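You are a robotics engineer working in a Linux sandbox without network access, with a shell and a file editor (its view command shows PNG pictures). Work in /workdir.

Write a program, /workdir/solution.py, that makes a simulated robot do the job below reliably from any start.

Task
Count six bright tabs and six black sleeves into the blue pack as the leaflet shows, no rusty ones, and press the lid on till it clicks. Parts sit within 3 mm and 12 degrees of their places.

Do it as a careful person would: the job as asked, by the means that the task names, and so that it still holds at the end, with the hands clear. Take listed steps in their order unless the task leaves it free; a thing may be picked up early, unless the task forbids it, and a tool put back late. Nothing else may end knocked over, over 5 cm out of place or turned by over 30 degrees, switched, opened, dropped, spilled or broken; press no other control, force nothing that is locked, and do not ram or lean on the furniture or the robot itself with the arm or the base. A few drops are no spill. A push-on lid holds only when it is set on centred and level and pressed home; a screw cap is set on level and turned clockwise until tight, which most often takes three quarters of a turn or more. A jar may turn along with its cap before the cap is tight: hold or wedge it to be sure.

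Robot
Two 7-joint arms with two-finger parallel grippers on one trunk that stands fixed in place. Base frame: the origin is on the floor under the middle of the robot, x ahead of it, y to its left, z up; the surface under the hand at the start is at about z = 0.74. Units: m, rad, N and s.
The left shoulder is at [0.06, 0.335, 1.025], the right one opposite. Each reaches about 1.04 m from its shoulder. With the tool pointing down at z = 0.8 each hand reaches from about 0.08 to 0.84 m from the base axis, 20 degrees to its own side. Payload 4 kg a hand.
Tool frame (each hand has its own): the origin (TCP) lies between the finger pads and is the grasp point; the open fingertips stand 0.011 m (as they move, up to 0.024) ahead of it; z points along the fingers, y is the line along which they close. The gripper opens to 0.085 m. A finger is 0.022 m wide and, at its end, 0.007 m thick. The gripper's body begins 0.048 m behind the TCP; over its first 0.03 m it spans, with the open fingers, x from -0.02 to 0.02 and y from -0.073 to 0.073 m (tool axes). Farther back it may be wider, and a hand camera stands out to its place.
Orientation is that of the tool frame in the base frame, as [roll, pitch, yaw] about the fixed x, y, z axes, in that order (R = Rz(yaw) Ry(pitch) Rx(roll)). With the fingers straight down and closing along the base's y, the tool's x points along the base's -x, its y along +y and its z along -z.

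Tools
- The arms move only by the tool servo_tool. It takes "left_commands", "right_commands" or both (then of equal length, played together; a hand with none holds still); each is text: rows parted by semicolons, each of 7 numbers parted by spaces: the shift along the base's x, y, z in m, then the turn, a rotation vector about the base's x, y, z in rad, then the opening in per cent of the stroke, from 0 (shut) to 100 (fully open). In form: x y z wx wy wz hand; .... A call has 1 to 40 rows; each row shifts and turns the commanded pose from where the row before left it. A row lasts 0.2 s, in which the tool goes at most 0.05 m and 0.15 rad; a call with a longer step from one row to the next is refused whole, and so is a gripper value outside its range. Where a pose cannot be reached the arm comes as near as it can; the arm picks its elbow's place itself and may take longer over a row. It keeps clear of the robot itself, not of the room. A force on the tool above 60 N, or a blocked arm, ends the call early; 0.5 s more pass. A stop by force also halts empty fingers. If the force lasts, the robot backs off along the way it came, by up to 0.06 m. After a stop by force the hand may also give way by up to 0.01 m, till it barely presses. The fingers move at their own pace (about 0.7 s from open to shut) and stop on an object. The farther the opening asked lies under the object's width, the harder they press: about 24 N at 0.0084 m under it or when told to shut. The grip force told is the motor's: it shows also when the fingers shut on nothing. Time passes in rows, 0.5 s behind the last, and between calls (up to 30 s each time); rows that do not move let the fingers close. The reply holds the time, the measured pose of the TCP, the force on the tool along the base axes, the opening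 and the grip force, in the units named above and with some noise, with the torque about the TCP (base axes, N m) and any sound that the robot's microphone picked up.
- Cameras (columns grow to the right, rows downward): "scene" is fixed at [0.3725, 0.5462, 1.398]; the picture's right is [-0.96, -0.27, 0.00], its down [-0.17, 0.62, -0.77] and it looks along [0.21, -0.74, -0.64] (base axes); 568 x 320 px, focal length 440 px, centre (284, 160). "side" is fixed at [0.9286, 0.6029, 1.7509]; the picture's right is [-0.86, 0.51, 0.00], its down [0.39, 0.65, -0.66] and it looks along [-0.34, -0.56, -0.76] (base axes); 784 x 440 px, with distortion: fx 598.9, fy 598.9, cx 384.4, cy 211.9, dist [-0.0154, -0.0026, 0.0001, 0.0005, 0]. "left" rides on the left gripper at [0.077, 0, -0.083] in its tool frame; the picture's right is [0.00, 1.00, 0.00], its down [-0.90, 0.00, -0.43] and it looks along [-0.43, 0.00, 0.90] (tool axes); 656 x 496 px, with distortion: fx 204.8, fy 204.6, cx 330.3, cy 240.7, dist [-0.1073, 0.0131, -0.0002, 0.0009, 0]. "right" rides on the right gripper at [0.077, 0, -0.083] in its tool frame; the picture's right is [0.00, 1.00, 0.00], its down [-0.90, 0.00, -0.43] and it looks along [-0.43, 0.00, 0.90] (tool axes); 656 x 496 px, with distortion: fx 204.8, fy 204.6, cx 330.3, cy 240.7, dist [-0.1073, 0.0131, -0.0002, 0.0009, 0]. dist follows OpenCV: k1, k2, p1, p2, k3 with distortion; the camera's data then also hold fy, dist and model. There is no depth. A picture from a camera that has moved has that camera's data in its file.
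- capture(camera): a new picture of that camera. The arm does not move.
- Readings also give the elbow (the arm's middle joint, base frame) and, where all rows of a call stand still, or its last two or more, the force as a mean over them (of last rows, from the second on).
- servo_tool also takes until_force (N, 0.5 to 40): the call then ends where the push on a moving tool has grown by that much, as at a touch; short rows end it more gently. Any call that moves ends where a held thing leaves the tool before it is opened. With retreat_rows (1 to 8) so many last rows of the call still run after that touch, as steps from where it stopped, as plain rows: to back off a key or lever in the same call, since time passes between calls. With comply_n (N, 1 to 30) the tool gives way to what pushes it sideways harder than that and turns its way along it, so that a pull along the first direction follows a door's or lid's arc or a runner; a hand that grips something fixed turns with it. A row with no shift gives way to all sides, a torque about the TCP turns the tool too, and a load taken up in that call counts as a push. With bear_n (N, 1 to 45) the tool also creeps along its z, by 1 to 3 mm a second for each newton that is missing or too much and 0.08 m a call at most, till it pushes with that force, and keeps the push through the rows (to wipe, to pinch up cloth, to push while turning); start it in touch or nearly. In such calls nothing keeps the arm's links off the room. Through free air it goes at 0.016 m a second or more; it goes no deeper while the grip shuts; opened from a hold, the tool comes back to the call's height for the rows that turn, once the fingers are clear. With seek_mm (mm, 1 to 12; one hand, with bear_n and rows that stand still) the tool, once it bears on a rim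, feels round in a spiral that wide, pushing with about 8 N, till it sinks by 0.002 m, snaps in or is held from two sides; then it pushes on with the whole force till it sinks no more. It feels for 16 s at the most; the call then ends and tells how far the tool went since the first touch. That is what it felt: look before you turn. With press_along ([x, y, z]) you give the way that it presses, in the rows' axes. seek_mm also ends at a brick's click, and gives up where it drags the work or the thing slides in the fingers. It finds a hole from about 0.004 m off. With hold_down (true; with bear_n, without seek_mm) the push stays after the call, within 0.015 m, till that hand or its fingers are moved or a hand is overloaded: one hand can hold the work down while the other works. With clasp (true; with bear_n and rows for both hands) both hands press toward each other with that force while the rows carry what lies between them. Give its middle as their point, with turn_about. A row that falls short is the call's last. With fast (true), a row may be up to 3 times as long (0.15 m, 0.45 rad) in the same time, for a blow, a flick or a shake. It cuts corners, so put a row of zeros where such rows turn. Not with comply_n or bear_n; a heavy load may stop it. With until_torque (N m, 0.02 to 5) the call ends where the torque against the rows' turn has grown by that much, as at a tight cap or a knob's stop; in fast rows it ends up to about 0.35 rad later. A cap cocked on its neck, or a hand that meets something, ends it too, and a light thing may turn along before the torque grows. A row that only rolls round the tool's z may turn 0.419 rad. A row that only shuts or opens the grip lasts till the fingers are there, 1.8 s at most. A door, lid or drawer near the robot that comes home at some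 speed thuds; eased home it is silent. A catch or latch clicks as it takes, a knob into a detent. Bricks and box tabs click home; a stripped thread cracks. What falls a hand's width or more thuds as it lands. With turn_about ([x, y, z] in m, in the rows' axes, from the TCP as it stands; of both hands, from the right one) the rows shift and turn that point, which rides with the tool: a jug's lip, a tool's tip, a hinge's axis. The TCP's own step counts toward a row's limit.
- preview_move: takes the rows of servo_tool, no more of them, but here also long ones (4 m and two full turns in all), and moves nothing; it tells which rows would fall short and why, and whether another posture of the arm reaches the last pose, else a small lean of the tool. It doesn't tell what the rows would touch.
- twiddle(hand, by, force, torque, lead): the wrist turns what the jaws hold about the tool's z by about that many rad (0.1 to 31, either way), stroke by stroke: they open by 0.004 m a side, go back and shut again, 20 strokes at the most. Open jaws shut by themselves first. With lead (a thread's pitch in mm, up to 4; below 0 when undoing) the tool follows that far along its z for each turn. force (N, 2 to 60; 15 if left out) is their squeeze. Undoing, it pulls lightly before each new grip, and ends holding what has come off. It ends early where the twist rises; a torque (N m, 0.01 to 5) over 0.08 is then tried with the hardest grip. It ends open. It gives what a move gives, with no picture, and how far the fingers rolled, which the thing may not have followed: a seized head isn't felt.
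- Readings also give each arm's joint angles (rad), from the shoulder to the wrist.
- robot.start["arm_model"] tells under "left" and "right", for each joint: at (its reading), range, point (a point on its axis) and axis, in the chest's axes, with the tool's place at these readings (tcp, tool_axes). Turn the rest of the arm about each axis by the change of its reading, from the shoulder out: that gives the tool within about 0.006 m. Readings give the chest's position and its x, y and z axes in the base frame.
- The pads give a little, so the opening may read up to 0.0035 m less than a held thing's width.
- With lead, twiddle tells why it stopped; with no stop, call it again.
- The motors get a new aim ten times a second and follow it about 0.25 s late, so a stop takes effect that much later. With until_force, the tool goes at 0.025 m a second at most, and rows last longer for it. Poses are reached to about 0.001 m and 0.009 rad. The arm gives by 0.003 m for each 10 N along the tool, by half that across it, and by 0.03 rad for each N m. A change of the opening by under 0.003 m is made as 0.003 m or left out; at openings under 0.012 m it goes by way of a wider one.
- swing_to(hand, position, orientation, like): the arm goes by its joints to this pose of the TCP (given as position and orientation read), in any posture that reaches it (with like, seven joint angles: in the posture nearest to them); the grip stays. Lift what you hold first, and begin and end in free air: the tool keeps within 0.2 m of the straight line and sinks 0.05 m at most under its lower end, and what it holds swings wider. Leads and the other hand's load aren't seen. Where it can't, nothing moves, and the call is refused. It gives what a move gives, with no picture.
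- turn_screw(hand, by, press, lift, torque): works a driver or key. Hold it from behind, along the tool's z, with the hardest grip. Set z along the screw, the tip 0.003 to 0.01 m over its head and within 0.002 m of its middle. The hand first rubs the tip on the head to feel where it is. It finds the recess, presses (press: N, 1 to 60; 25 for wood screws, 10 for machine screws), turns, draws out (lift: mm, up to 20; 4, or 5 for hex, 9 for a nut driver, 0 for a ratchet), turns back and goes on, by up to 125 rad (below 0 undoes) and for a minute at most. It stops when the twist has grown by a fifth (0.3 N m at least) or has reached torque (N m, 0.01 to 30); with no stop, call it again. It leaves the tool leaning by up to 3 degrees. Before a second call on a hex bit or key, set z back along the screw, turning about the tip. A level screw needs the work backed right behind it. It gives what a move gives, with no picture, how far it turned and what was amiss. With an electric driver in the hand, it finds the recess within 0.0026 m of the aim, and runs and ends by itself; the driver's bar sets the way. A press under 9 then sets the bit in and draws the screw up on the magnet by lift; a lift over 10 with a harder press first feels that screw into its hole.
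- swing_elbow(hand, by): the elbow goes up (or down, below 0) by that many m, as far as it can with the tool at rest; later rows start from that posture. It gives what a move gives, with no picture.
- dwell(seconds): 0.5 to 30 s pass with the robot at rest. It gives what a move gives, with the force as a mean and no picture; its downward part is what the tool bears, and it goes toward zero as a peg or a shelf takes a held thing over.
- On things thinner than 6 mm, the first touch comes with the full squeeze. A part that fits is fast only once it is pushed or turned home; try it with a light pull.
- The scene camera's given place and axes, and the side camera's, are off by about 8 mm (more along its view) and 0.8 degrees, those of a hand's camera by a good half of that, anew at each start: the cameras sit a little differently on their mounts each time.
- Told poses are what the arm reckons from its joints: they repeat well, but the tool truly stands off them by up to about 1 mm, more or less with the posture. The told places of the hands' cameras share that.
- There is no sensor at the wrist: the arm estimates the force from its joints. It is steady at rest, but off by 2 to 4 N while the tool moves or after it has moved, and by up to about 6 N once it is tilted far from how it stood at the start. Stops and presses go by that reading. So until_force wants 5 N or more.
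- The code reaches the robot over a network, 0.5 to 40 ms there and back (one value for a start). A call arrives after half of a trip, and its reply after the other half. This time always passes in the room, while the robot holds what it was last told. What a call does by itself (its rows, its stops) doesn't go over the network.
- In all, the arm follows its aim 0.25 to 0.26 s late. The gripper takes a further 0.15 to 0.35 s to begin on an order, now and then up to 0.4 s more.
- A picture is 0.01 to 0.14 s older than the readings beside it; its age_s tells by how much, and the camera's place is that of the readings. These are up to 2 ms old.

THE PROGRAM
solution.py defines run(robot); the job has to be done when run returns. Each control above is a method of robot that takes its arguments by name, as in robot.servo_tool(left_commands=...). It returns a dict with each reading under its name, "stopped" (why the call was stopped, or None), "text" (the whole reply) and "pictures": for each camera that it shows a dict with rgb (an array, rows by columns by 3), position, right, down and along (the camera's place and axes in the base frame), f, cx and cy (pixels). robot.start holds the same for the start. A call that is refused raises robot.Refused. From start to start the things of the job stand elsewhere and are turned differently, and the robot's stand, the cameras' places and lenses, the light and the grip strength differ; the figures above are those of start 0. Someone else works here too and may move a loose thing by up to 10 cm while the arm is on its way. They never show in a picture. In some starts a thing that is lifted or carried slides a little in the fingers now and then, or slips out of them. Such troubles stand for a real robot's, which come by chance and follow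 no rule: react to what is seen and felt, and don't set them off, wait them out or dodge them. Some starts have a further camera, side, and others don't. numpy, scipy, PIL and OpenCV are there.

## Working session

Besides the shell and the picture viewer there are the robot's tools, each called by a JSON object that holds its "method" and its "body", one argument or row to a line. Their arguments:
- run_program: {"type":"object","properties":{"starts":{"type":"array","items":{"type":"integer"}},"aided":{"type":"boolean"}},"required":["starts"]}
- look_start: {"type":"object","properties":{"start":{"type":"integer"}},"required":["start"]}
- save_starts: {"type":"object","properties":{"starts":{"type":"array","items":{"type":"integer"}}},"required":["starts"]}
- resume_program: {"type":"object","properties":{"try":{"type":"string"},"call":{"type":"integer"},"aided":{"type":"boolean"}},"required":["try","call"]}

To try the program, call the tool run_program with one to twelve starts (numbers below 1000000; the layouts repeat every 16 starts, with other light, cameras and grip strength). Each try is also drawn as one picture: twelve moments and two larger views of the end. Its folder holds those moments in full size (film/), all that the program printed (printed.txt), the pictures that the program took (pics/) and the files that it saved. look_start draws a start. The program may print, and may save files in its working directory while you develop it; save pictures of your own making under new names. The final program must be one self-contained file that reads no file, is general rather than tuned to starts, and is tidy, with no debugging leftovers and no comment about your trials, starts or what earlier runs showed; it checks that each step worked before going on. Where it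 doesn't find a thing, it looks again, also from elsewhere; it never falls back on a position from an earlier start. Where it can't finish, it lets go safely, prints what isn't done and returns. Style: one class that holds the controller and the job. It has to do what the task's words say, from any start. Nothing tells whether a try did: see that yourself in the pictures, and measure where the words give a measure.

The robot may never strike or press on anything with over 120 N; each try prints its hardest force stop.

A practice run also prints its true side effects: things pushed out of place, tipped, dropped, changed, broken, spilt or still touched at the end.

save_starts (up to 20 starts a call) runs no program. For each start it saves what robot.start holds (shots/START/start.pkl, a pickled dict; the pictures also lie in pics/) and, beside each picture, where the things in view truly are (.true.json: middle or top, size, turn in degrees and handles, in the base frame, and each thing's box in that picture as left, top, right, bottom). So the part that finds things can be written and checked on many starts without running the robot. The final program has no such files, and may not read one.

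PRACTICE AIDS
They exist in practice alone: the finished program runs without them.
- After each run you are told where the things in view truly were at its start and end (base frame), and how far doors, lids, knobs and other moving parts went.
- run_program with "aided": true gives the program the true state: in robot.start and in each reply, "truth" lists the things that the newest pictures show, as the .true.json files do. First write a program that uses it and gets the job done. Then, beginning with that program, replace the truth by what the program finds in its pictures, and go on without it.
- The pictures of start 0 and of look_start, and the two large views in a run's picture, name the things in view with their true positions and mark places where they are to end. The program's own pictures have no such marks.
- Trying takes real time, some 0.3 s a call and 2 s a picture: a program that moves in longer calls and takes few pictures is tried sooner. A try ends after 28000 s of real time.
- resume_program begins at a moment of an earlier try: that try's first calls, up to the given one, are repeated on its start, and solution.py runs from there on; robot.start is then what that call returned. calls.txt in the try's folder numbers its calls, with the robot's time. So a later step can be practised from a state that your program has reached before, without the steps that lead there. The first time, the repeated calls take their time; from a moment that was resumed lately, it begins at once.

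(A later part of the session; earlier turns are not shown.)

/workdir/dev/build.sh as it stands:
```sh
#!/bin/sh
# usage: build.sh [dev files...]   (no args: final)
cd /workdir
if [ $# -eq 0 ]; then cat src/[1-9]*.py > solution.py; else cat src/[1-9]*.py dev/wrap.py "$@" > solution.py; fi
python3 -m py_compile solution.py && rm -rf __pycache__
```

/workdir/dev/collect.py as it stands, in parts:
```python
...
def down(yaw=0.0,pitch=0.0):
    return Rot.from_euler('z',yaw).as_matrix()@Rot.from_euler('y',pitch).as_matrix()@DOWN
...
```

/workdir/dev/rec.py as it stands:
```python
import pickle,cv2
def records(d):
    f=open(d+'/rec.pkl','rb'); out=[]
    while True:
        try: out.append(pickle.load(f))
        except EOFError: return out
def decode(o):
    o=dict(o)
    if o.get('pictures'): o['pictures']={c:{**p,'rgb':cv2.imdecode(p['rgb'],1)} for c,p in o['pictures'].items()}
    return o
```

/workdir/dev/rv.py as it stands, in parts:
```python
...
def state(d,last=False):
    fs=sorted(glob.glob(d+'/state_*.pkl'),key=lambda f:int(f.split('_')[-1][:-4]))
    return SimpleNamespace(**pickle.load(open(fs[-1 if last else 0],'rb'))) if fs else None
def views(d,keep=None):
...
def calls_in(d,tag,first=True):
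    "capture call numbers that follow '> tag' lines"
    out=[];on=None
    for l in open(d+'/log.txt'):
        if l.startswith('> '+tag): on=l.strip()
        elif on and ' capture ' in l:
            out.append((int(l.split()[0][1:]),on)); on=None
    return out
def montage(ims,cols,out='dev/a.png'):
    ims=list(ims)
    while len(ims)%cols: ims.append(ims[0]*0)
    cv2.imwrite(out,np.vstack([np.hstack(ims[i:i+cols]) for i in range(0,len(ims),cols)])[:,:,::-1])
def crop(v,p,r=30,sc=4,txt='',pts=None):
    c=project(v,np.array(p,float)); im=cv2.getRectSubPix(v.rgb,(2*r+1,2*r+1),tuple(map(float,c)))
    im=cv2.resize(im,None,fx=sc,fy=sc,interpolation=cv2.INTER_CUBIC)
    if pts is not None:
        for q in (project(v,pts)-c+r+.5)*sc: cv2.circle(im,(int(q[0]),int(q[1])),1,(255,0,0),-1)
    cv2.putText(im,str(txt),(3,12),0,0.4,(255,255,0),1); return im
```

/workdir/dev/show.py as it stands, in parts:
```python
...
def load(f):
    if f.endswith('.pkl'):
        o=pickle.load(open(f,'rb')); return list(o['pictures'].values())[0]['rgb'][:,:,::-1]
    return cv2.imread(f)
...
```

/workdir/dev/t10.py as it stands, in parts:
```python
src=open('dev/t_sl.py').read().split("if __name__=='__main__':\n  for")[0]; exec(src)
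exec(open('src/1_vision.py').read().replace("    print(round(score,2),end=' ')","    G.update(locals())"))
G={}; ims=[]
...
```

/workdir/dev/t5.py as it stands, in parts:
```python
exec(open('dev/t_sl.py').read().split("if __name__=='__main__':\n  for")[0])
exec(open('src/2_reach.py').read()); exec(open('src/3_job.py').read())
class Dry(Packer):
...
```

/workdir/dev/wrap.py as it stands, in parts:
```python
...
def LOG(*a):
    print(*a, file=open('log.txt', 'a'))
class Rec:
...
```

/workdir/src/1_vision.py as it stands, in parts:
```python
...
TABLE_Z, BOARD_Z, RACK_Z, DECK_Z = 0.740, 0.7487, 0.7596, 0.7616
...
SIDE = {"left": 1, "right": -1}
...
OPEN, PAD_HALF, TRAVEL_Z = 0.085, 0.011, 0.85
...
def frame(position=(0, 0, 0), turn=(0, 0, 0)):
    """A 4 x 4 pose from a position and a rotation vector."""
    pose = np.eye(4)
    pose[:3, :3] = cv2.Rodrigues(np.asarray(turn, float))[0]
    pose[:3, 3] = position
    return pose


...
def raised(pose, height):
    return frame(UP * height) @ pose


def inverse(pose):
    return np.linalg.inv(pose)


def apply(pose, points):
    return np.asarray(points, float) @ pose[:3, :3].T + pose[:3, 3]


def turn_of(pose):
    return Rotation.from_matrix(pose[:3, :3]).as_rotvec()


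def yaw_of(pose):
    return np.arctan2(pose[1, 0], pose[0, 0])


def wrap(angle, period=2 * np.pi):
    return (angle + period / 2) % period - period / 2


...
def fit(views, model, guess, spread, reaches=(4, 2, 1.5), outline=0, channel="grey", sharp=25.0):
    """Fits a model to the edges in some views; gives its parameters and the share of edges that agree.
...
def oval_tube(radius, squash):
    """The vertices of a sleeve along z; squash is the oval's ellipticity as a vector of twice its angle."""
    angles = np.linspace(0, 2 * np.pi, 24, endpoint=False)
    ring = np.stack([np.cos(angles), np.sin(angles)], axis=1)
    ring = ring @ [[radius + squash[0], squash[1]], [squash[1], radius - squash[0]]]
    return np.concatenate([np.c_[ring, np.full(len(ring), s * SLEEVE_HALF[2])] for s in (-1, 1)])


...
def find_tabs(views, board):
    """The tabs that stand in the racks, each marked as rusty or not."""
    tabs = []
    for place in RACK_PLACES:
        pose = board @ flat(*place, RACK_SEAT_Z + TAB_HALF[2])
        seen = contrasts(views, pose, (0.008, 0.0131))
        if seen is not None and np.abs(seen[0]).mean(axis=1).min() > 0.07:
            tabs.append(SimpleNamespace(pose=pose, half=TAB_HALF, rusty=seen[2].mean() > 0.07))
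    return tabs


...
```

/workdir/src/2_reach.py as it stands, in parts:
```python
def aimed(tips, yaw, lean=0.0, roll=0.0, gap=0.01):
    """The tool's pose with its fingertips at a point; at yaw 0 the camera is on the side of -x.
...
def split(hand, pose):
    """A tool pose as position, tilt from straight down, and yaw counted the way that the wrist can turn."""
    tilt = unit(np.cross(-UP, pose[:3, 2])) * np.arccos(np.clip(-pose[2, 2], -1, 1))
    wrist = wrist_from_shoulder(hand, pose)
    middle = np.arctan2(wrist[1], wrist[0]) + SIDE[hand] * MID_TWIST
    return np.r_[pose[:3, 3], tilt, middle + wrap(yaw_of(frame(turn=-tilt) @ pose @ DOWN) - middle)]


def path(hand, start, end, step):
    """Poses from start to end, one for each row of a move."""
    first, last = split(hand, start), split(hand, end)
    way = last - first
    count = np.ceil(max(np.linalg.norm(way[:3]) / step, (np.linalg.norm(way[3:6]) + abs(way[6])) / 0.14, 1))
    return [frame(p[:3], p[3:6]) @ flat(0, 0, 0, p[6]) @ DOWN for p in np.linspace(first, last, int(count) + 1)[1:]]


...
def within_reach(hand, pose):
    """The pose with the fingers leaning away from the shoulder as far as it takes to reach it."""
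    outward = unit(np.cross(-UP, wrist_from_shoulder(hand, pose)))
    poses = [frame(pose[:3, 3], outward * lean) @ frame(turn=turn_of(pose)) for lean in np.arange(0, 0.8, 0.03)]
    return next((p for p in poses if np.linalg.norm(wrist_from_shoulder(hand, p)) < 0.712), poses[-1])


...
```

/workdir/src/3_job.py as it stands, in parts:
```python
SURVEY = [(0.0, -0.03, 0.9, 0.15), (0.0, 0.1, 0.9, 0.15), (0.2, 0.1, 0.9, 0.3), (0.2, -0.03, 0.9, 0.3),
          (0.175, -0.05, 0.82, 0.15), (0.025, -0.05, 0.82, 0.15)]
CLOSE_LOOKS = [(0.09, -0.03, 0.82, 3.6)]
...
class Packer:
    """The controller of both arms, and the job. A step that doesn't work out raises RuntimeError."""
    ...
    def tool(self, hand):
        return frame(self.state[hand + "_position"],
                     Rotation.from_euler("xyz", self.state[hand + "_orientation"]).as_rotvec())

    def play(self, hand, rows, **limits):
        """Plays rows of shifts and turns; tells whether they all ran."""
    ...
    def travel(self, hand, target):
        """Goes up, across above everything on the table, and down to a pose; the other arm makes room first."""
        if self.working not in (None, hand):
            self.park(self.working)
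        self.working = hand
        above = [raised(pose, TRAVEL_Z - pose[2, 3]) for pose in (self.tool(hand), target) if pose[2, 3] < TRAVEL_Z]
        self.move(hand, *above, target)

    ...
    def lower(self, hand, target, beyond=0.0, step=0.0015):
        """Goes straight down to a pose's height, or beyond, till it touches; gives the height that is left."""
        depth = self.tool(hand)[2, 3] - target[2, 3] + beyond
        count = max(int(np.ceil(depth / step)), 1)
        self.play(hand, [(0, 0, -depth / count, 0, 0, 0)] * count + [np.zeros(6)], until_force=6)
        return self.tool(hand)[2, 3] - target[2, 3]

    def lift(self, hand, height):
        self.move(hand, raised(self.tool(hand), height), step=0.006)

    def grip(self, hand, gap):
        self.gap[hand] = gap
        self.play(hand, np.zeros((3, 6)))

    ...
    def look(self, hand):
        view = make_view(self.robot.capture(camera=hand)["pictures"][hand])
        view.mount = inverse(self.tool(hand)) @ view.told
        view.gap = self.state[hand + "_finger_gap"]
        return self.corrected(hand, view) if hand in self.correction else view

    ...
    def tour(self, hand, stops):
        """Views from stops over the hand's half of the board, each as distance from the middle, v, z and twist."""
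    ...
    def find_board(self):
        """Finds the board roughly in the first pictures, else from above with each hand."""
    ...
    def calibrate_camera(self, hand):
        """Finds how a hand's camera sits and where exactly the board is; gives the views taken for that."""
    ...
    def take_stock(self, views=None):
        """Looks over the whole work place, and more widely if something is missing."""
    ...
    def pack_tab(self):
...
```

```bash
cd /workdir && for s in 11 15 4 7; do echo == $s; sed -n '/prepare_sleeve/,$p' runs/011_start$s/log.txt | grep -E '^(> pick_sleeve|= refit|!! (refit|pick |set_down|insert|prepare)|= stock)' | grep -v "prepare_sleeve a sl" | cut -c1-90 | head -22; done; cat > dev/t16.py <<'EOF'
exec(open('dev/rv.py').read())
import re
ims=[]
for s in (11,15,4,7):
    d='runs/011_start%d'%s; st=state(d); cs=[c for c in calls_in(d,'pick_sleeve') if ' L ' in c[1]]; V=views(d,[n for n,_ in cs])
    for n,tag in cs:
        p=np.array(re.search(r'\((.*?),y',tag).group(1).split(','),float)/1000
        ims.append(crop(V[n],apply(st.board,p),36,3,f'{s} {n} {tag[14:35]}'))
montage(ims,6)
EOF
python3 dev/t16.py
```

```text
== 11
> pick_sleeve right cost4.6 lean26 (182.2,125.9,750.5,y12 s0.99)
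= refit (182.0,127.0,750.5,y12 s0.99)
= refit (199.9,-194.3,750.5,y156 s0.99)
> pick_sleeve right cost2.4 lean0 (199.9,-194.3,750.5,y156 s0.99)
= refit (199.1,-194.1,750.5,y156 s0.99)
> pick_sleeve left cost0.9 lean0 (-148.7,-120.9,744.0,y-106 L s0.99)
= refit (-149.1,-121.5,744.0,y-106 L s0.99)
> pick_sleeve left cost6.1 lean36 (-0.0,-194.0,744.0,y150 L s0.99)
!! refit a sleeve isn't where it was
= stock RR (0.4,-192.8,744.0,y-30 L s0.85) lid (332.9,-37.5,755.9,y112 s0.49)
> pick_sleeve right cost0.4 lean0 (0.4,-192.8,744.0,y-30 L s0.85)
= refit (0.9,-192.5,744.0,y-30 L s0.85)
> pick_sleeve right cost6.1 lean36 (-0.0,-194.0,744.0,y30 L s0.85)
!! refit a sleeve isn't where it was
= stock RR (-1.8,-195.1,744.0,y-150 L s0.89) lid (333.1,-37.1,755.8,y112 s0.45)
> pick_sleeve right cost0.4 lean0 (-1.8,-195.1,744.0,y-150 L s0.89)
= refit (-1.5,-194.7,744.0,y-151 L s0.89)
> pick_sleeve left cost6.3 lean36 (50.0,-194.0,744.0,y150 L s0.89)
!! refit a sleeve isn't where it was
= stock RR (49.7,-194.4,744.0,y-30 L s0.97) lid (332.7,-37.6,755.9,y112 s0.45)
> pick_sleeve right cost0.4 lean0 (49.7,-194.4,744.0,y-30 L s0.97)
!! refit a sleeve isn't where it was
== 15
> pick_sleeve right cost1.2 lean0 (281.3,-32.2,744.0,y26 L s0.85)
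= refit (280.7,-32.0,744.0,y25 L s0.85)
> pick_sleeve left cost6.5 lean36 (-200.0,-194.0,744.0,y150 L s0.85)
!! refit a sleeve isn't where it was
= stock RR (-200.2,-192.3,744.0,y-29 L s0.99) lid (117.9,90.9,765.0,y-22 s0.87)
> pick_sleeve right cost0.4 lean0 (-200.2,-192.3,744.0,y-29 L s0.99)
= refit (-200.9,-192.5,744.0,y-29 L s0.99)
> pick_sleeve right cost6.2 lean36 (-150.0,-194.0,744.0,y30 L s0.99)
!! refit a sleeve isn't where it was
= stock RR (-151.2,-194.8,744.0,y-150 L s0.97) lid (117.9,90.7,764.9,y-22 s0.89)
> pick_sleeve right cost0.4 lean0 (-151.2,-194.8,744.0,y-150 L s0.97)
= refit (-151.7,-195.0,744.0,y-149 L s0.97)
> pick_sleeve left cost6.5 lean36 (-200.0,-194.0,744.0,y150 L s0.97)
!! refit a sleeve isn't where it was
= stock RR (-199.9,-193.7,744.0,y-30 L s1.00) lid (117.8,90.8,765.1,y-22 s0.86)
> pick_sleeve right cost0.4 lean0 (-199.9,-193.7,744.0,y-30 L s1.00)
= refit (-200.4,-194.0,744.0,y-29 L s1.00)
> pick_sleeve right cost6.2 lean36 (-150.0,-194.0,744.0,y30 L s1.00)
!! refit a sleeve isn't where it was
= stock RR (-146.8,-193.6,744.0,y-143 L s1.00) lid (117.9,91.1,764.7,y-22 s0.84)
> pick_sleeve right cost0.4 lean0 (-146.8,-193.6,744.0,y-143 L s1.00)
= refit (-147.0,-193.6,744.0,y-143 L s1.00)
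== 4
!! prepare_sleeve no sleeve is within reach
= stock RR (-175.0,123.7,744.0,y88 L s0.78) lid (97.8,85.9,765.9,y-12 s0.91)
> pick_sleeve left cost7.4 lean26 (-175.0,123.7,744.0,y88 L s0.78)
= refit (-175.4,126.3,744.0,y90 L s0.78)
!! pick the fingers found nothing to hold
!! prepare_sleeve the fingers found nothing to hold
= stock RR (-107.1,122.0,744.0,y52 L s0.89) lid (97.9,86.0,765.9,y-12 s0.91)
!! prepare_sleeve no sleeve is within reach
= stock RR (-107.0,122.0,744.0,y52 L s0.90) lid (98.0,85.9,766.1,y-12 s0.87)
!! prepare_sleeve no sleeve is within reach
= stock RR (-107.0,122.0,744.0,y52 L s0.94) lid (98.2,86.1,766.0,y-11 s0.80)
== 7
> pick_sleeve right cost2.3 lean9 (149.2,117.8,750.5,y12 s0.94)
= refit (148.8,118.4,750.5,y12 s0.94)
= refit (49.0,-193.0,750.5,y82 s0.94)
> pick_sleeve right cost2.0 lean0 (49.0,-193.0,750.5,y82 s0.94)
= refit (48.7,-192.3,750.5,y82 s0.94)
!! insert the right arm was stopped on its way
= stock RR (60.0,-123.1,744.0,y-171 L s0.99) (-74.8,-122.2,744.0,y-90 L s0.91) lid (-20.5,
> pick_sleeve right cost0.4 lean0 (-74.8,-122.2,744.0,y-90 L s0.91)
= refit (-75.4,-123.4,744.0,y-90 L s0.91)
> pick_sleeve right cost6.1 lean36 (-150.0,-194.0,744.0,y30 L s0.91)
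= refit (-150.6,-195.1,744.0,y28 L s0.91)
= refit (147.6,-192.6,750.5,y167 s0.91)
> pick_sleeve right cost2.0 lean0 (147.6,-192.6,750.5,y167 s0.91)
= refit (147.2,-193.2,750.5,y167 s0.91)
!! prepare_sleeve no sleeve is within reach
= stock RR (60.3,-122.1,744.0,y-170 L s0.68) lid (-20.2,86.1,764.7,y-19 s0.92)
!! prepare_sleeve no sleeve is within reach
= stock RR (60.2,-122.3,744.0,y-170 L s0.71) lid (-20.4,85.9,764.8,y-18 s0.94)
!! prepare_sleeve no sleeve is within reach
= stock RR (60.3,-122.6,744.0,y9 L s0.67) lid (-20.6,85.9,765.2,y-18 s0.89)
!! prepare_sleeve no sleeve is within reach
= stock RR (60.4,-122.6,744.0,y9 L s0.68) lid (-20.4,86.2,764.9,y-18 s0.94)
```

View /workdir/dev/a.png

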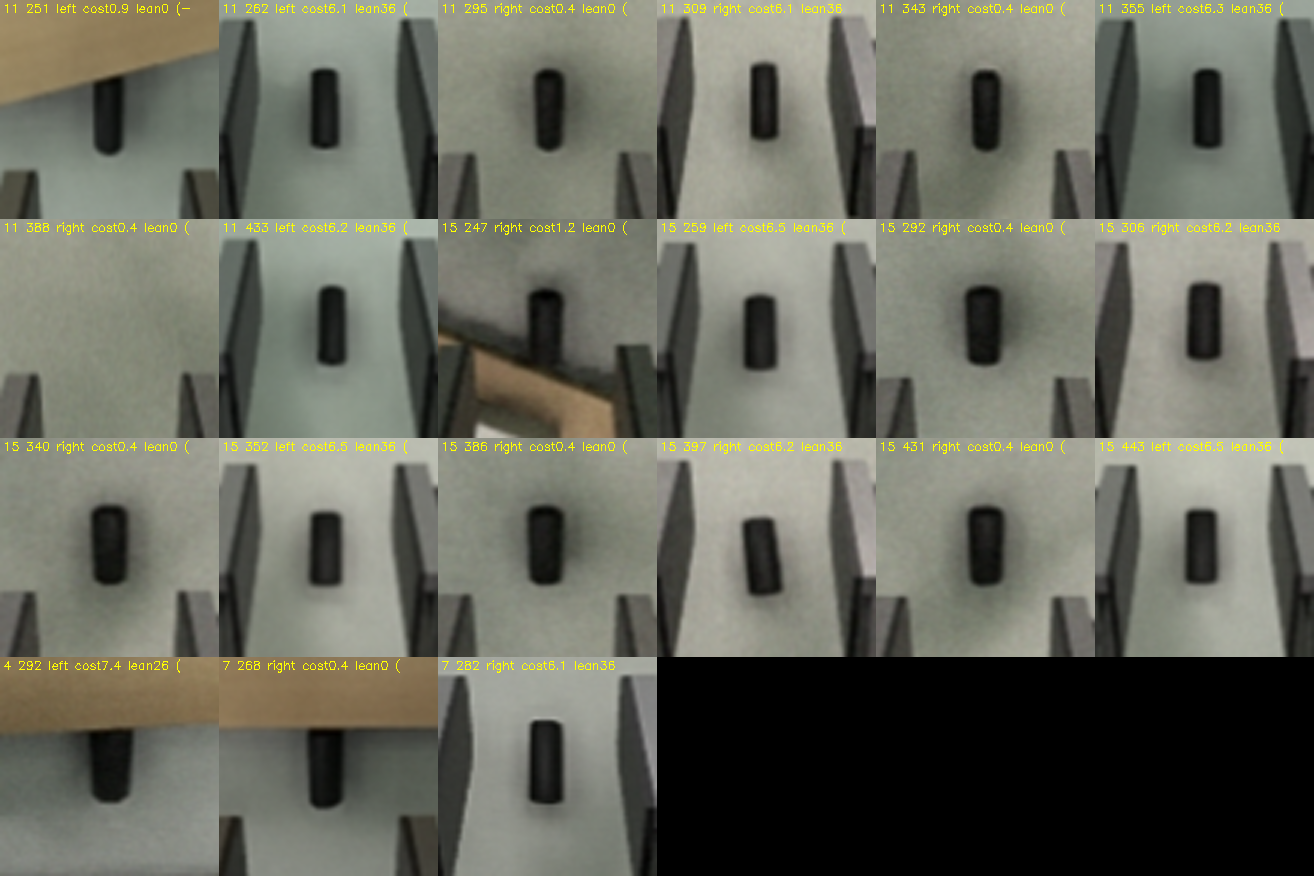

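```bash
cd /workdir && cat > dev/t17.py <<'EOF'
exec(open('dev/rv.py').read())
import re
S=[]
for d in sorted(glob.glob('runs/01[01]_start*')):
    st=state(d)
    if not st: continue
    cs=calls_in(d,'look_down_on'); V=views(d,[n for n,_ in cs])
    for n,tag in cs:
        v=V[n]; p=apply(st.board,np.array(re.search(r'\((.*?),y',tag).group(1).split(','),float)/1000)
        t=min(v.truth,key=lambda t:np.linalg.norm(t['centre']-p))
        del v.blueness,v.redness
        S.append((d[-2:]+':%d'%n,v,p,t,st.board))
pickle.dump(S,open('dev/down.cache','wb'))
EOF
python3 dev/t17.py; cat > dev/t18.py <<'EOF'
exec(open('dev/rv.py').read())
S=pickle.load(open('dev/down.cache','rb')); R=[]
for name,v,c,t,board in S:
    p, share = fit([v], lambda p: oval_tube(p[3], p[4:]) + p[:3], np.r_[c, 0.0045, 0, 0],[0.005, 0.005, 0.0005, 0.0002, 0.0005, 0.0005], (5,3,2,1.5), outline=40)
    e=np.degrees(wrap(np.arctan2(p[5],p[4])/2-np.radians(t['yaw']),np.pi)); R.append((abs(e),f'{name} e{e:.0f} o{np.hypot(*p[4:])*1000:.2f} s{share:.2f}',v,c))
R.sort(key=lambda r:-r[0]); print(len(R),np.round([r[0] for r in R]).astype(int)); print([r[1].split(' ',1)[1] for r in R[12:30]])
montage([crop(r[2],r[3],18,6,r[1]) for r in R[:12]],6)
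EOF
python3 dev/t18.py
```

```text
64 [17 14 12  6  3  3  3  3  2  2  2  2  2  2  2  2  2  2  2  2  2  2  2  1  1  1  1  1  1  1  1  1  1  1  1  1  1  1  1  1  1  1  1  1  1  1  1  1  1  1  1  0  0  0  0  0  0  0  0  0  0  0  0  0]
['e2 o0.35 s1.00', 'e2 o0.41 s0.97', 'e2 o0.39 s1.00', 'e2 o0.40 s1.00', 'e2 o0.40 s1.00', 'e2 o0.41 s1.00', 'e-2 o0.38 s1.00', 'e-2 o0.40 s0.98', 'e2 o0.38 s1.00', 'e2 o0.35 s1.00', 'e2 o0.39 s0.92', 'e1 o0.38 s1.00', 'e-1 o0.35 s0.98', 'e1 o0.40 s1.00', 'e1 o0.38 s1.00', 'e-1 o0.38 s1.00', 'e-1 o0.38 s1.00', 'e-1 o0.40 s1.00']
```

View /workdir/dev/a.png

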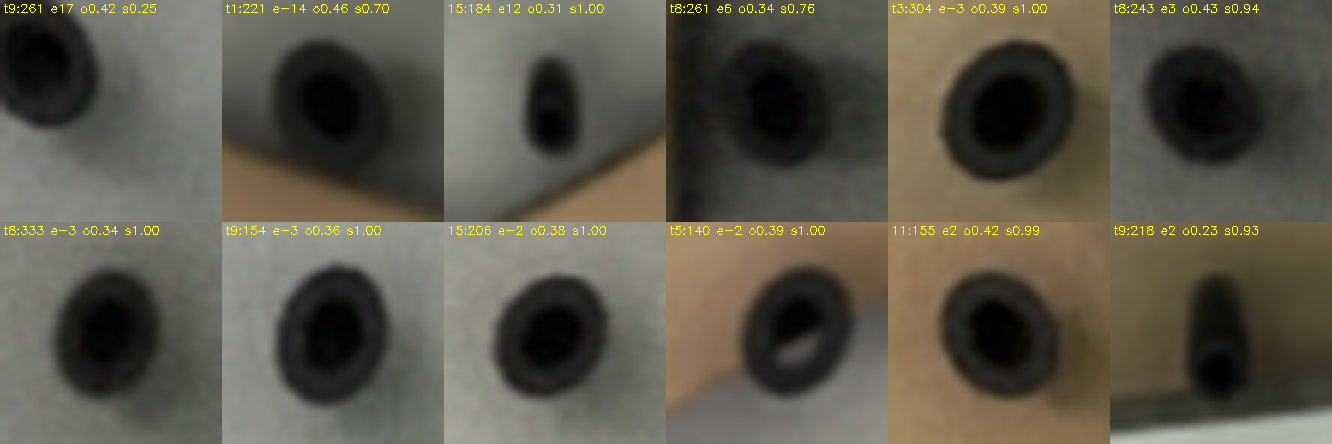

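```bash
cd /workdir && python3 - <<'EOF'
p='src/1_vision.py'; s=open(p).read()
s=s.replace("np.abs(seen[0]).mean(axis=1).min() > 0.07:","np.abs(seen[0]).mean(axis=1).min() > 0.1:").replace("rusty=seen[2].mean() > 0.07","rusty=seen[2].mean() > 0.04")
open(p,'w').write(s)
p='src/2_reach.py'; s=open(p).read()
open(p,'w').write(s)
p='src/3_job.py'; s=open(p).read()
s=s.replace("(0.175, -0.05, 0.82, 0.15), (0.025, -0.05, 0.82, 0.15)]","(0.21, -0.045, 0.82, 0.15), (0.135, -0.045, 0.82, 0.15), (0.035, -0.045, 0.82, 0.15)]")
s=s.replace('''        above = [raised(pose, TRAVEL_Z - pose[2, 3]) for pose in (self.tool(hand), target) if pose[2, 3] < TRAVEL_Z]
''','''        above = [raised(pose, 0.83 - pose[2, 3]) for pose in (self.tool(hand), target) if pose[2, 3] < 0.83]
''')
open(p,'w').write(s)
EOF
cat > dev/exp4.py <<'EOF'


def run(robot):
    c = Packer(Rec(robot)); rng = np.random.default_rng(int(abs(robot.start['left_position'][0]) * 1e4))
    c.find_board(); c.take_stock([view for hand in SIDE for view in c.calibrate_camera(hand)])
    ins = Packer.insert
    def drop(c, way, thing, depth):
        h = way.hand; c.lift(h, 0.02)
        a = c.tool(h); a = raised(a, .83 - a[2, 3]); b = way.goal @ way.hold; b = raised(b, .83 - b[2, 3])
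        poses = [c.tool(h)] + path(h, c.tool(h), a, .035); n0 = len(poses) - 1; poses += path(h, a, b, .035)
        rows = [np.r_[(q - p)[:3, 3], turn_of(q @ inverse(p))] for p, q in zip(poses, poses[1:])][:38]
        k = rng.integers(n0 if thing.half[1] < .002 else (n0 + len(rows)) // 2, len(rows))
        rows = (rows + [np.zeros(6)] * 2)[:k + 3]; c.gap[h] = .016
        c.state = c.robot.servo_tool(**{h + '_commands': ';'.join(' '.join('%.5f' % x for x in (*r, 0 if i < k else 19)) for i, r in enumerate(rows))})
        LOG('= dropped', k, len(poses)); raise RuntimeError('dropped')
    for i in rng.permutation([0, 0, 1, 1, 1, 1]):
        Packer.insert = drop if i else ins
        try: c.pack_tab()
        except RuntimeError as e: pass
    LOG('> after')
    seen = {}
    for h in sorted(SIDE, key=lambda hand: hand != c.working):
        for stop in SURVEY:
            c.tour(h, [stop]); seen.update({tuple(t['centre']): t for t in c.robot.truth if 'bright' in t['name']})
    for t in seen.values():
        u, v, z = apply(inverse(c.board), t['centre'])
        if t['tilt'] > 12:
            LOG('> fallen', '(%.0f,%.0f,%.0f,y%d,t%d)' % (u * 1e3, v * 1e3, z * 1e3, t['yaw'] - np.degrees(yaw_of(c.board)), t['tilt']), t)
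            h = 'left' if u < 0 else 'right'
            for tw in (.3, 1.57, 2.8):
                pose = c.board @ aimed((0, 0, 0.8), np.pi / 2 + SIDE[h] * tw, 0, gap=OPEN)
                pose[:2, 3] += (t['centre'] - apply(pose, (0.035, 0, 0)))[:2]
                try: c.travel(h, within_reach(h, pose)); c.look(h)
                except RuntimeError as e: LOG(e)
    _pk.dump({k: v for k, v in vars(c).items() if k not in ('robot', 'state')}, open(f'state_{c.robot.n}.pkl', 'wb'))
EOF
sh dev/build.sh dev/main.py dev/exp4.py
```

```text
(no output)
```

{"method": "run_program", "body": {
  "starts": [1,2,5,6,9,10],
  "aided": true
}}

```text
start 1: the program ran to its end; ended at 300 s after 206 calls; force stops 0; side effects: none; picture: runs/012_start1/film.png
truly, at the start (base frame, m): bright steel tab middle [0.587, 0.211, 0.764], turned -86.0 degrees; black plastic sleeve middle [0.694, 0.15, 0.759], turned 138.0 degrees; black plastic sleeve middle [0.519, 0.13, 0.759], turned 156.0 degrees; bright steel tab middle [0.641, 0.16, 0.764], turned -86.0 degrees; black plastic sleeve middle [0.509, -0.04, 0.75], turned 109.0 degrees; black plastic sleeve middle [0.757, -0.089, 0.75], turned 66.0 degrees; black plastic sleeve middle [0.743, -0.212, 0.759], turned -94.0 degrees; black plastic sleeve middle [0.541, -0.137, 0.759], turned 25.0 degrees; clear pack lid middle [0.713, 0.008, 0.765], turned -84.0 degrees; rusty reject tab middle [0.592, 0.139, 0.764], turned -86.0 degrees; blue pack middle [0.608, -0.027, 0.755], turned -86.0 degrees; counting work board middle [0.637, -0.025, 0.75], turned -86.0 degrees
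truly, at the end (base frame, m): bright steel tab middle [0.619, 0.033, 0.765], turned -86.0 degrees; black plastic sleeve middle [0.694, 0.15, 0.759], turned 138.0 degrees; bright steel tab middle [0.634, -0.126, 0.749], turned 177.0 degrees; black plastic sleeve middle [0.519, 0.13, 0.759], turned 156.0 degrees; bright steel tab middle [0.615, 0.035, 0.767], turned 20.0 degrees; black plastic sleeve middle [0.509, -0.04, 0.75], turned 109.0 degrees; black plastic sleeve middle [0.757, -0.089, 0.75], turned 66.0 degrees; bright steel tab middle [0.621, -0.123, 0.754], turned 4.0 degrees; bright steel tab middle [0.622, -0.128, 0.753], turned 7.0 degrees; black plastic sleeve middle [0.743, -0.212, 0.759], turned -94.0 degrees; black plastic sleeve middle [0.541, -0.137, 0.759], turned 25.0 degrees; bright steel tab middle [0.66, -0.16, 0.76], turned -87.0 degrees; clear pack lid middle [0.713, 0.008, 0.765], turned -84.0 degrees; rusty reject tab middle [0.662, -0.173, 0.764], turned -86.0 degrees; blue pack middle [0.608, -0.026, 0.755], turned -86.0 degrees; counting work board middle [0.637, -0.025, 0.75], turned -86.0 degrees

start 2: the program ran to its end; ended at 241 s after 163 calls; force stops 0; side effects: none; picture: runs/012_start2/film.png
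truly, at the start (base frame, m): bright steel tab middle [0.575, 0.194, 0.764], turned -91.0 degrees; black plastic sleeve middle [0.501, -0.038, 0.759], turned 55.0 degrees; black plastic sleeve middle [0.501, 0.131, 0.759], turned 77.0 degrees; bright steel tab middle [0.623, 0.139, 0.764], turned -91.0 degrees; black plastic sleeve middle [0.52, 0.099, 0.759], turned -126.0 degrees; black plastic sleeve middle [0.595, 0.059, 0.759], turned -71.0 degrees; black plastic sleeve middle [0.519, -0.258, 0.759], turned 94.0 degrees; black plastic sleeve middle [0.747, -0.114, 0.75], turned 22.0 degrees; bright steel tab middle [0.615, -0.267, 0.764], turned -91.0 degrees; clear pack lid middle [0.673, -0.006, 0.765], turned 71.0 degrees; blue pack middle [0.575, -0.045, 0.755], turned -91.0 degrees; counting work board middle [0.604, -0.046, 0.75], turned -91.0 degrees
truly, at the end (base frame, m): bright steel tab middle [0.589, 0.012, 0.765], turned -92.0 degrees; black plastic sleeve middle [0.501, -0.038, 0.759], turned 55.0 degrees; bright steel tab middle [0.579, 0.028, 0.769], turned -92.0 degrees; black plastic sleeve middle [0.501, 0.131, 0.759], turned 77.0 degrees; bright steel tab middle [0.572, -0.012, 0.762], turned -115.0 degrees; black plastic sleeve middle [0.52, 0.099, 0.759], turned -126.0 degrees; black plastic sleeve middle [0.595, 0.059, 0.759], turned -71.0 degrees; bright steel tab middle [0.586, -0.106, 0.765], turned -92.0 degrees; bright steel tab middle [0.554, -0.233, 0.76], turned -92.0 degrees; black plastic sleeve middle [0.519, -0.258, 0.759], turned 94.0 degrees; black plastic sleeve middle [0.747, -0.114, 0.75], turned 22.0 degrees; bright steel tab middle [0.585, -0.146, 0.754], turned 178.0 degrees; clear pack lid middle [0.673,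 -0.006, 0.765], turned 71.0 degrees; rusty reject tab middle [0.616, -0.195, 0.764], turned -91.0 degrees; blue pack middle [0.575, -0.046, 0.755], turned -92.0 degrees; counting work board middle [0.604, -0.046, 0.75], turned -91.0 degrees

start 5: the program ran to its end; ended at 253 s after 158 calls; force stops 0; side effects: none; picture: runs/012_start5/film.png
truly, at the start (base frame, m): bright steel tab middle [0.666, 0.233, 0.764], turned -87.0 degrees; black plastic sleeve middle [0.572, 0.193, 0.75], turned 83.0 degrees; bright steel tab middle [0.671, 0.125, 0.764], turned -87.0 degrees; black plastic sleeve middle [0.599, 0.083, 0.759], turned 120.0 degrees; bright steel tab middle [0.719, 0.181, 0.764], turned -87.0 degrees; black plastic sleeve middle [0.829, 0.132, 0.75], turned -53.0 degrees; black plastic sleeve middle [0.635, -0.179, 0.759], turned 126.0 degrees; black plastic sleeve middle [0.774, -0.234, 0.759], turned 84.0 degrees; black plastic sleeve middle [0.585, -0.038, 0.75], turned 4.0 degrees; clear pack lid middle [0.774, -0.001, 0.765], turned -87.0 degrees; rusty reject tab middle [0.669, 0.161, 0.764], turned -87.0 degrees; rusty reject tab middle [0.733, -0.152, 0.764], turned -87.0 degrees; blue pack middle [0.682, -0.005, 0.755], turned -87.0 degrees; counting work board middle [0.712, -0.004, 0.75], turned -87.0 degrees
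truly, at the end (base frame, m): bright steel tab middle [0.709, 0.091, 0.749], turned 106.0 degrees; black plastic sleeve middle [0.572, 0.193, 0.75], turned 83.0 degrees; bright steel tab middle [0.693, 0.054, 0.765], turned -88.0 degrees; black plastic sleeve middle [0.599, 0.083, 0.759], turned 120.0 degrees; bright steel tab middle [0.711, 0.078, 0.751], turned 93.0 degrees; black plastic sleeve middle [0.829, 0.132, 0.75], turned -53.0 degrees; black plastic sleeve middle [0.635, -0.179, 0.759], turned 126.0 degrees; bright steel tab middle [0.677, -0.103, 0.749], turned -87.0 degrees; bright steel tab middle [0.699, -0.065, 0.765], turned -88.0 degrees; black plastic sleeve middle [0.774, -0.234, 0.759], turned 84.0 degrees; black plastic sleeve middle [0.585, -0.038, 0.75], turned 4.0 degrees; bright steel tab middle [0.71, -0.109, 0.76], turned -87.0 degrees; clear pack lid middle [0.774, -0.001, 0.765], turned -87.0 degrees; rusty reject tab middle [0.733, -0.152, 0.764], turned -87.0 degrees; blue pack middle [0.682, -0.006, 0.755], turned -88.0 degrees; counting work board middle [0.712, -0.004, 0.75], turned -87.0 degrees

start 6: the program ran to its end; ended at 249 s after 159 calls; force stops 0; side effects: none; picture: runs/012_start6/film.png
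truly, at the start (base frame, m): bright steel tab middle [0.621, 0.12, 0.764], turned -93.0 degrees; black plastic sleeve middle [0.781, -0.176, 0.75], turned 78.0 degrees; black plastic sleeve middle [0.559, 0.021, 0.759], turned 125.0 degrees; bright steel tab middle [0.668, 0.063, 0.764], turned -93.0 degrees; black plastic sleeve middle [0.733, 0.104, 0.759], turned -19.0 degrees; black plastic sleeve middle [0.577, 0.044, 0.759], turned -38.0 degrees; black plastic sleeve middle [0.622, -0.024, 0.759], turned 89.0 degrees; black plastic sleeve middle [0.547, -0.049, 0.759], turned -173.0 degrees; bright steel tab middle [0.644, -0.342, 0.764], turned -93.0 degrees; clear pack lid middle [0.745, -0.058, 0.765], turned -87.0 degrees; blue pack middle [0.612, -0.119, 0.755], turned -93.0 degrees; counting work board middle [0.642, -0.12, 0.75], turned -93.0 degrees
truly, at the end (base frame, m): bright steel tab middle [0.63, -0.018, 0.754], turned -6.0 degrees; black plastic sleeve middle [0.781, -0.176, 0.75], turned 78.0 degrees; bright steel tab middle [0.624, -0.154, 0.765], turned -93.0 degrees; black plastic sleeve middle [0.559, 0.021, 0.759], turned 125.0 degrees; bright steel tab middle [0.628, -0.077, 0.767], turned 146.0 degrees; black plastic sleeve middle [0.733, 0.104, 0.759], turned -19.0 degrees; black plastic sleeve middle [0.577, 0.044, 0.759], turned -38.0 degrees; bright steel tab middle [0.586, -0.276, 0.76], turned -93.0 degrees; bright steel tab middle [0.631, -0.163, 0.762], turned -2.0 degrees; black plastic sleeve middle [0.622, -0.024, 0.759], turned 89.0 degrees; black plastic sleeve middle [0.547, -0.049, 0.759], turned -173.0 degrees; bright steel tab middle [0.623, -0.178, 0.765], turned -93.0 degrees; clear pack lid middle [0.745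, -0.058, 0.765], turned -87.0 degrees; blue pack middle [0.612, -0.119, 0.755], turned -93.0 degrees; counting work board middle [0.642, -0.12, 0.75], turned -93.0 degrees; rusty reject tab middle [0.648, -0.27, 0.764], turned -93.0 degrees

start 9: the program ran to its end; ended at 228 s after 147 calls; force stops 0; side effects: none; picture: runs/012_start9/film.png
truly, at the start (base frame, m): bright steel tab middle [0.674, 0.107, 0.764], turned -94.0 degrees; black plastic sleeve middle [0.641, -0.23, 0.759], turned 29.0 degrees; black plastic sleeve middle [0.52, -0.177, 0.75], turned -2.0 degrees; bright steel tab middle [0.72, 0.05, 0.764], turned -94.0 degrees; black plastic sleeve middle [0.748, 0.049, 0.759], turned -13.0 degrees; black plastic sleeve middle [0.742, -0.261, 0.759], turned 34.0 degrees; black plastic sleeve middle [0.603, -0.085, 0.759], turned -84.0 degrees; black plastic sleeve middle [0.572, -0.122, 0.744], turned 76.0 degrees; clear pack lid middle [0.756, -0.107, 0.765], turned -82.0 degrees; rusty reject tab middle [0.669, 0.036, 0.764], turned -94.0 degrees; blue pack middle [0.663, -0.131, 0.755], turned -94.0 degrees; counting work board middle [0.693, -0.133, 0.75], turned -94.0 degrees
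truly, at the end (base frame, m): bright steel tab middle [0.673, -0.191, 0.765], turned -94.0 degrees; black plastic sleeve middle [0.641, -0.23, 0.759], turned 29.0 degrees; bright steel tab middle [0.669, -0.116, 0.775], turned -94.0 degrees; black plastic sleeve middle [0.52, -0.177, 0.75], turned -2.0 degrees; bright steel tab middle [0.681, -0.073, 0.765], turned -94.0 degrees; black plastic sleeve middle [0.748, 0.049, 0.759], turned -13.0 degrees; black plastic sleeve middle [0.742, -0.261, 0.759], turned 34.0 degrees; bright steel tab middle [0.66, -0.23, 0.758], turned -93.0 degrees; bright steel tab middle [0.675, -0.249, 0.76], turned -93.0 degrees; black plastic sleeve middle [0.603, -0.085, 0.759], turned -84.0 degrees; black plastic sleeve middle [0.572, -0.122, 0.744], turned 76.0 degrees; bright steel tab middle [0.693, -0.355, 0.764], turned -97.0 degrees; clear pack lid middle [0.756, -0.107, 0.765], turned -82.0 degrees; rusty reject tab middle [0.697, -0.283, 0.764], turned -94.0 degrees; blue pack middle [0.663, -0.131, 0.755], turned -94.0 degrees; counting work board middle [0.693, -0.133, 0.75], turned -94.0 degrees

start 10: the program ran to its end; ended at 228 s after 143 calls; force stops 0; side effects: none; picture: runs/012_start10/film.png
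truly, at the start (base frame, m): bright steel tab middle [0.68, 0.135, 0.764], turned -94.0 degrees; black plastic sleeve middle [0.761, 0.104, 0.759], turned 126.0 degrees; bright steel tab middle [0.673, 0.027, 0.764], turned -94.0 degrees; black plastic sleeve middle [0.575, -0.004, 0.75], turned 178.0 degrees; bright steel tab middle [0.727, 0.078, 0.764], turned -94.0 degrees; black plastic sleeve middle [0.775, 0.022, 0.759], turned 129.0 degrees; black plastic sleeve middle [0.587, -0.336, 0.759], turned -50.0 degrees; bright steel tab middle [0.654, -0.27, 0.764], turned -94.0 degrees; black plastic sleeve middle [0.654, -0.205, 0.759], turned 48.0 degrees; black plastic sleeve middle [0.682, -0.426, 0.75], turned -119.0 degrees; bright steel tab middle [0.7, -0.327, 0.764], turned -94.0 degrees; clear pack lid middle [0.786, -0.21, 0.765], turned 86.0 degrees; rusty reject tab middle [0.705, -0.255, 0.764], turned -94.0 degrees; blue pack middle [0.67, -0.104, 0.755], turned -94.0 degrees; counting work board middle [0.7, -0.106, 0.75], turned -94.0 degrees
truly, at the end (base frame, m): bright steel tab middle [0.671, 0.002, 0.749], turned -94.0 degrees; black plastic sleeve middle [0.761, 0.104, 0.759], turned 126.0 degrees; bright steel tab middle [0.681, -0.139, 0.765], turned -94.0 degrees; black plastic sleeve middle [0.575, -0.004, 0.75], turned 178.0 degrees; bright steel tab middle [0.691, 0.012, 0.76], turned -94.0 degrees; black plastic sleeve middle [0.775, 0.022, 0.759], turned 129.0 degrees; black plastic sleeve middle [0.587, -0.336, 0.759], turned -50.0 degrees; bright steel tab middle [0.679, -0.163, 0.765], turned -94.0 degrees; bright steel tab middle [0.652, -0.306, 0.764], turned -92.0 degrees; black plastic sleeve middle [0.654, -0.205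, 0.759], turned 48.0 degrees; black plastic sleeve middle [0.682, -0.426, 0.75], turned -119.0 degrees; bright steel tab middle [0.696, -0.277, 0.773], turned -94.0 degrees; clear pack lid middle [0.786, -0.21, 0.765], turned 86.0 degrees; rusty reject tab middle [0.676, 0.063, 0.764], turned -94.0 degrees; blue pack middle [0.669, -0.104, 0.755], turned -94.0 degrees; counting work board middle [0.7, -0.106, 0.75], turned -94.0 degrees
```

```bash
cd /workdir && for d in runs/012_start*; do echo $d $(grep '> fallen' $d/log.txt | cut -d' ' -f3); done; grep '> fallen' runs/012_start1/log.txt | head -1; cat > dev/t19.py <<'EOF'
exec(open('dev/rv.py').read())
ims=[]
for d in sorted(glob.glob('runs/012_start*')):
    cs=calls_in(d,'fallen'); V=views(d,[n for n,_ in cs])
    for n,tag in cs:
        t=eval(tag[tag.index('{'):]); ims.append(crop(V[n],t['centre'],36,3,d[-2:]+tag.split()[2]))
montage(ims,6)
EOF
python3 dev/t19.py
```

```text
runs/012_start1 (100,-10,749,y263,t90) (-62,-18,767,y106,t90) (96,-22,754,y90,t109) (101,-22,753,y93,t108) (136,14,760,y0,t90)
runs/012_start10 (-105,-36,749,y0,t90) (-117,-16,760,y0,t90)
runs/012_start2 (-74,-27,769,y0,t48) (-33,-33,762,y-23,t90) (188,-46,760,y0,t90) (100,-17,754,y269,t90)
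runs/012_start5 (-95,2,749,y193,t90) (-82,3,751,y180,t90) (98,-39,749,y0,t90) (105,-6,760,y0,t60)
runs/012_start6 (-102,-18,754,y87,t90) (-43,-16,767,y239,t90) (158,-47,760,y0,t90) (43,-8,762,y91,t90)
runs/012_start9 (99,-26,758,y0,t71) (116,-9,760,y0,t90)
> fallen (100,-10,749,y263,t90) {'name': 'bright steel tab', 'centre': [0.634, -0.126, 0.749], 'size': [0.01, 0.001, 0.026], 'yaw': 177.0, 'tilt': 90, 'foot_top_z': [0.749, 0.75]}
```

View /workdir/dev/a.png

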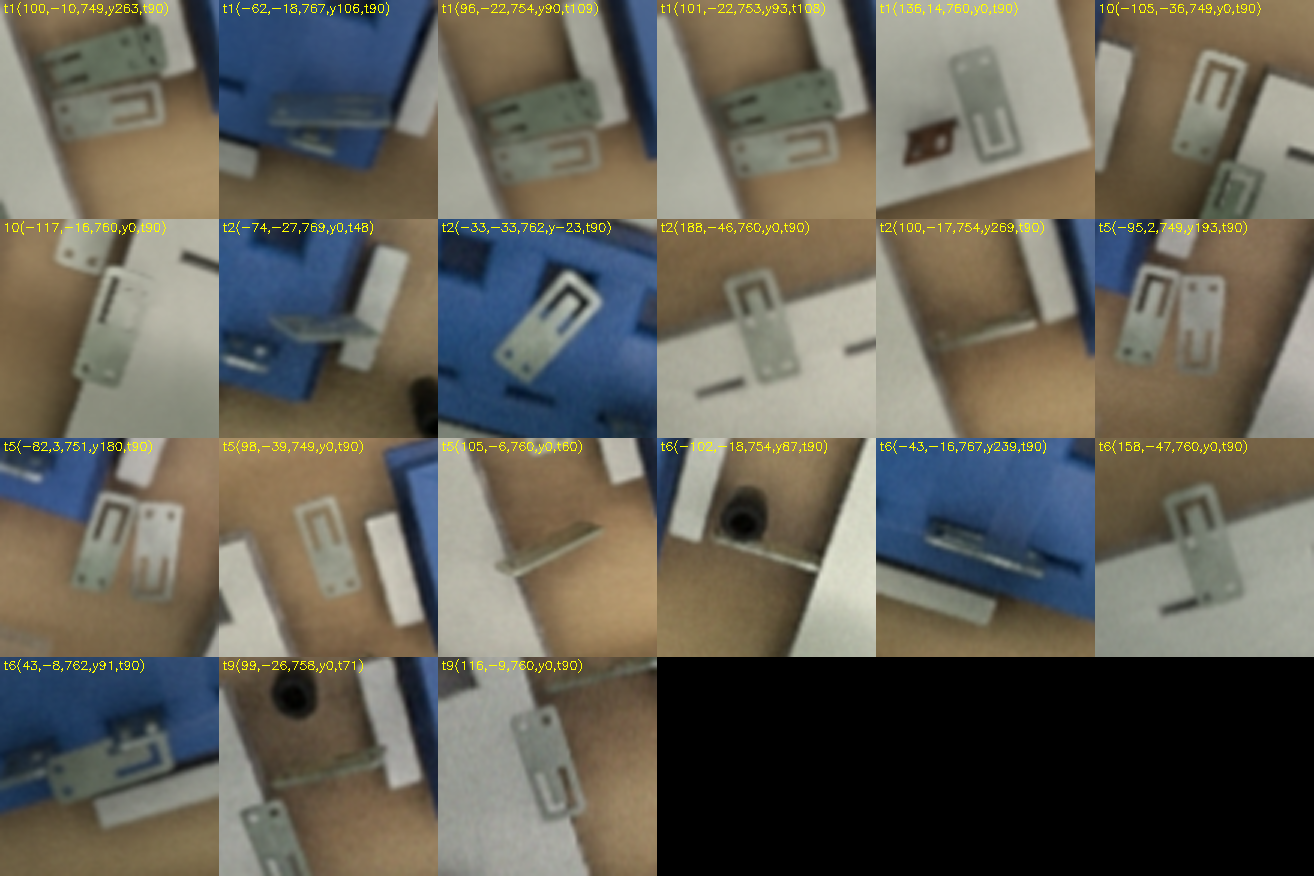

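```bash
cd /workdir && cat dev/exph.py; tail -2 runs/012_start5/calls.txt | cut -c1-100; ls runs/012_start5/*.pkl; cat > dev/embed.py <<'EOF'
# usage: embed.py run_dir [state n] -> dev/st.py with resumed(robot)
import sys,glob,pickle,base64,zlib
fs=sorted(glob.glob(sys.argv[1]+'/state_*.pkl'),key=lambda f:int(f.split('_')[-1][:-4]))
f=sys.argv[1]+'/state_%s.pkl'%sys.argv[2] if sys.argv[2:] else fs[-1]
open('dev/st.py','w').write('''

def resumed(robot):
    import base64, zlib
    c = Packer(Rec(robot)); vars(c).update(_pk.loads(zlib.decompress(base64.b64decode(%r)))); return c
'''%base64.b64encode(zlib.compress(open(f,'rb').read())))
print(f)
EOF
python3 dev/embed.py runs/012_start5
cat > dev/exp5.py <<'EOF'


def run(robot):
    c = resumed(robot); h = 'right'
    def where(p, tag):
        c.grip(h, .04)
        c.travel(h, within_reach(h, aimed((p[0] + .02, p[1], .80), -.3))); c.look(h)
        t = min([t for t in c.robot.truth if 'bright' in t['name']], key=lambda t: np.linalg.norm(np.subtract(t['centre'], p)))
        print(tag, apply(inverse(c.board), t['centre']) * 1000, round(t['yaw'] - np.degrees(yaw_of(c.board))), t['tilt'])
        return np.array(t['centre']), np.radians(t['yaw'])
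    p, yaw = where([0.677, -0.103, 0.749], 'start')
    def drag(p, yaw, q, turn, **kw):
        a = aimed((p[0], p[1], BOARD_Z + .001), yaw, gap=0); b = aimed((q[0], q[1], BOARD_Z + .001), yaw + turn, gap=0)
        c.gap[h] = 0; c.travel(h, raised(a, .015)); left = c.lower(h, a, beyond=.002); f = c.state[h + '_force']
        poses = [a] + path(h, a, b, .005)
        c.play(h, [np.r_[(n - m)[:3, 3], turn_of(n @ inverse(m))] for m, n in zip(poses, poses[1:])] + [np.zeros(6)], **kw)
        print(' left', round(left, 4), f, c.state[h + '_force'], c.state['stopped'], round(c.tool(h)[2, 3] - a[2, 3], 4)); c.lift(h, .02)
    q = apply(c.board, (.098, -.08, .749)); drag(p, yaw + np.pi / 2, q, 0); p, yaw = where(q, 'drag1')
    q = apply(c.board, (.07, -.087, .749)); drag(p, yaw + np.pi / 2, q, -.6); p, yaw = where(q, 'drag2')
    for lean, beyond in ((0, .002), (0, .004), (.5, .002)):
        a = aimed((p[0], p[1], BOARD_Z), yaw + np.pi / 2, lean) @ frame((np.sign(lean) * PAD_HALF, 0, 0))
        c.gap[h] = .018; c.travel(h, raised(a, .015)); left = c.lower(h, a, beyond=beyond); f = c.state[h + '_force']
        if beyond > .003: c.play(h, [(0, 0, -.002, 0, 0, 0)])
        c.grip(h, .006); g = c.state[h + '_finger_gap'], c.state[h + '_grasp_force'], c.state[h + '_force']
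        try: c.lift(h, .02)
        except RuntimeError as e: print(e)
        print('pinch', lean, round(left, 4), f, g, c.state[h + '_finger_gap'], c.state[h + '_grasp_force'])
        c.lower(h, raised(a, .002)); c.grip(h, .018); c.lift(h, .03); p, yaw = where(p, 'after')
EOF
sh dev/build.sh dev/main.py dev/st.py dev/exp5.py
```

```text
def err(c,h,T):
    E=inverse(T)@c.tool(h); return (apply(E,(0,0,.04))-(0,0,.04))*1000, turn_of(E)*1000
def sight(view,pose,edges):
    p,share=fit([view],lambda p: apply(pose@tilted(p),edges),np.zeros(6),[.003,.003,.0005,.002,.002,.02],(5,3,2,1.5))
    LOG('sight',p*1000,share); return pose@tilted(p)
def TR(r,key,board):
    for t in r.truth:
        if key in t['name']: LOG('   T',t['name'],apply(inverse(board),t['centre'])*1000,t['yaw']-round(np.degrees(yaw_of(board))),t['tilt'])

def near(r,key,p):
    t=min([t for t in r.truth if key in t['name']],key=lambda t:np.linalg.norm(np.array(t['centre'])-p)); LOG('   T',t['centre'],t['yaw'],t['tilt']); return t
157 253.0 s servo_tool
158 253.0 s capture
runs/012_start5/rec.pkl
runs/012_start5/state_158.pkl
runs/012_start5/state_39.pkl
runs/012_start5/state_54.pkl
runs/012_start5/state_76.pkl
runs/012_start5/state_158.pkl
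```

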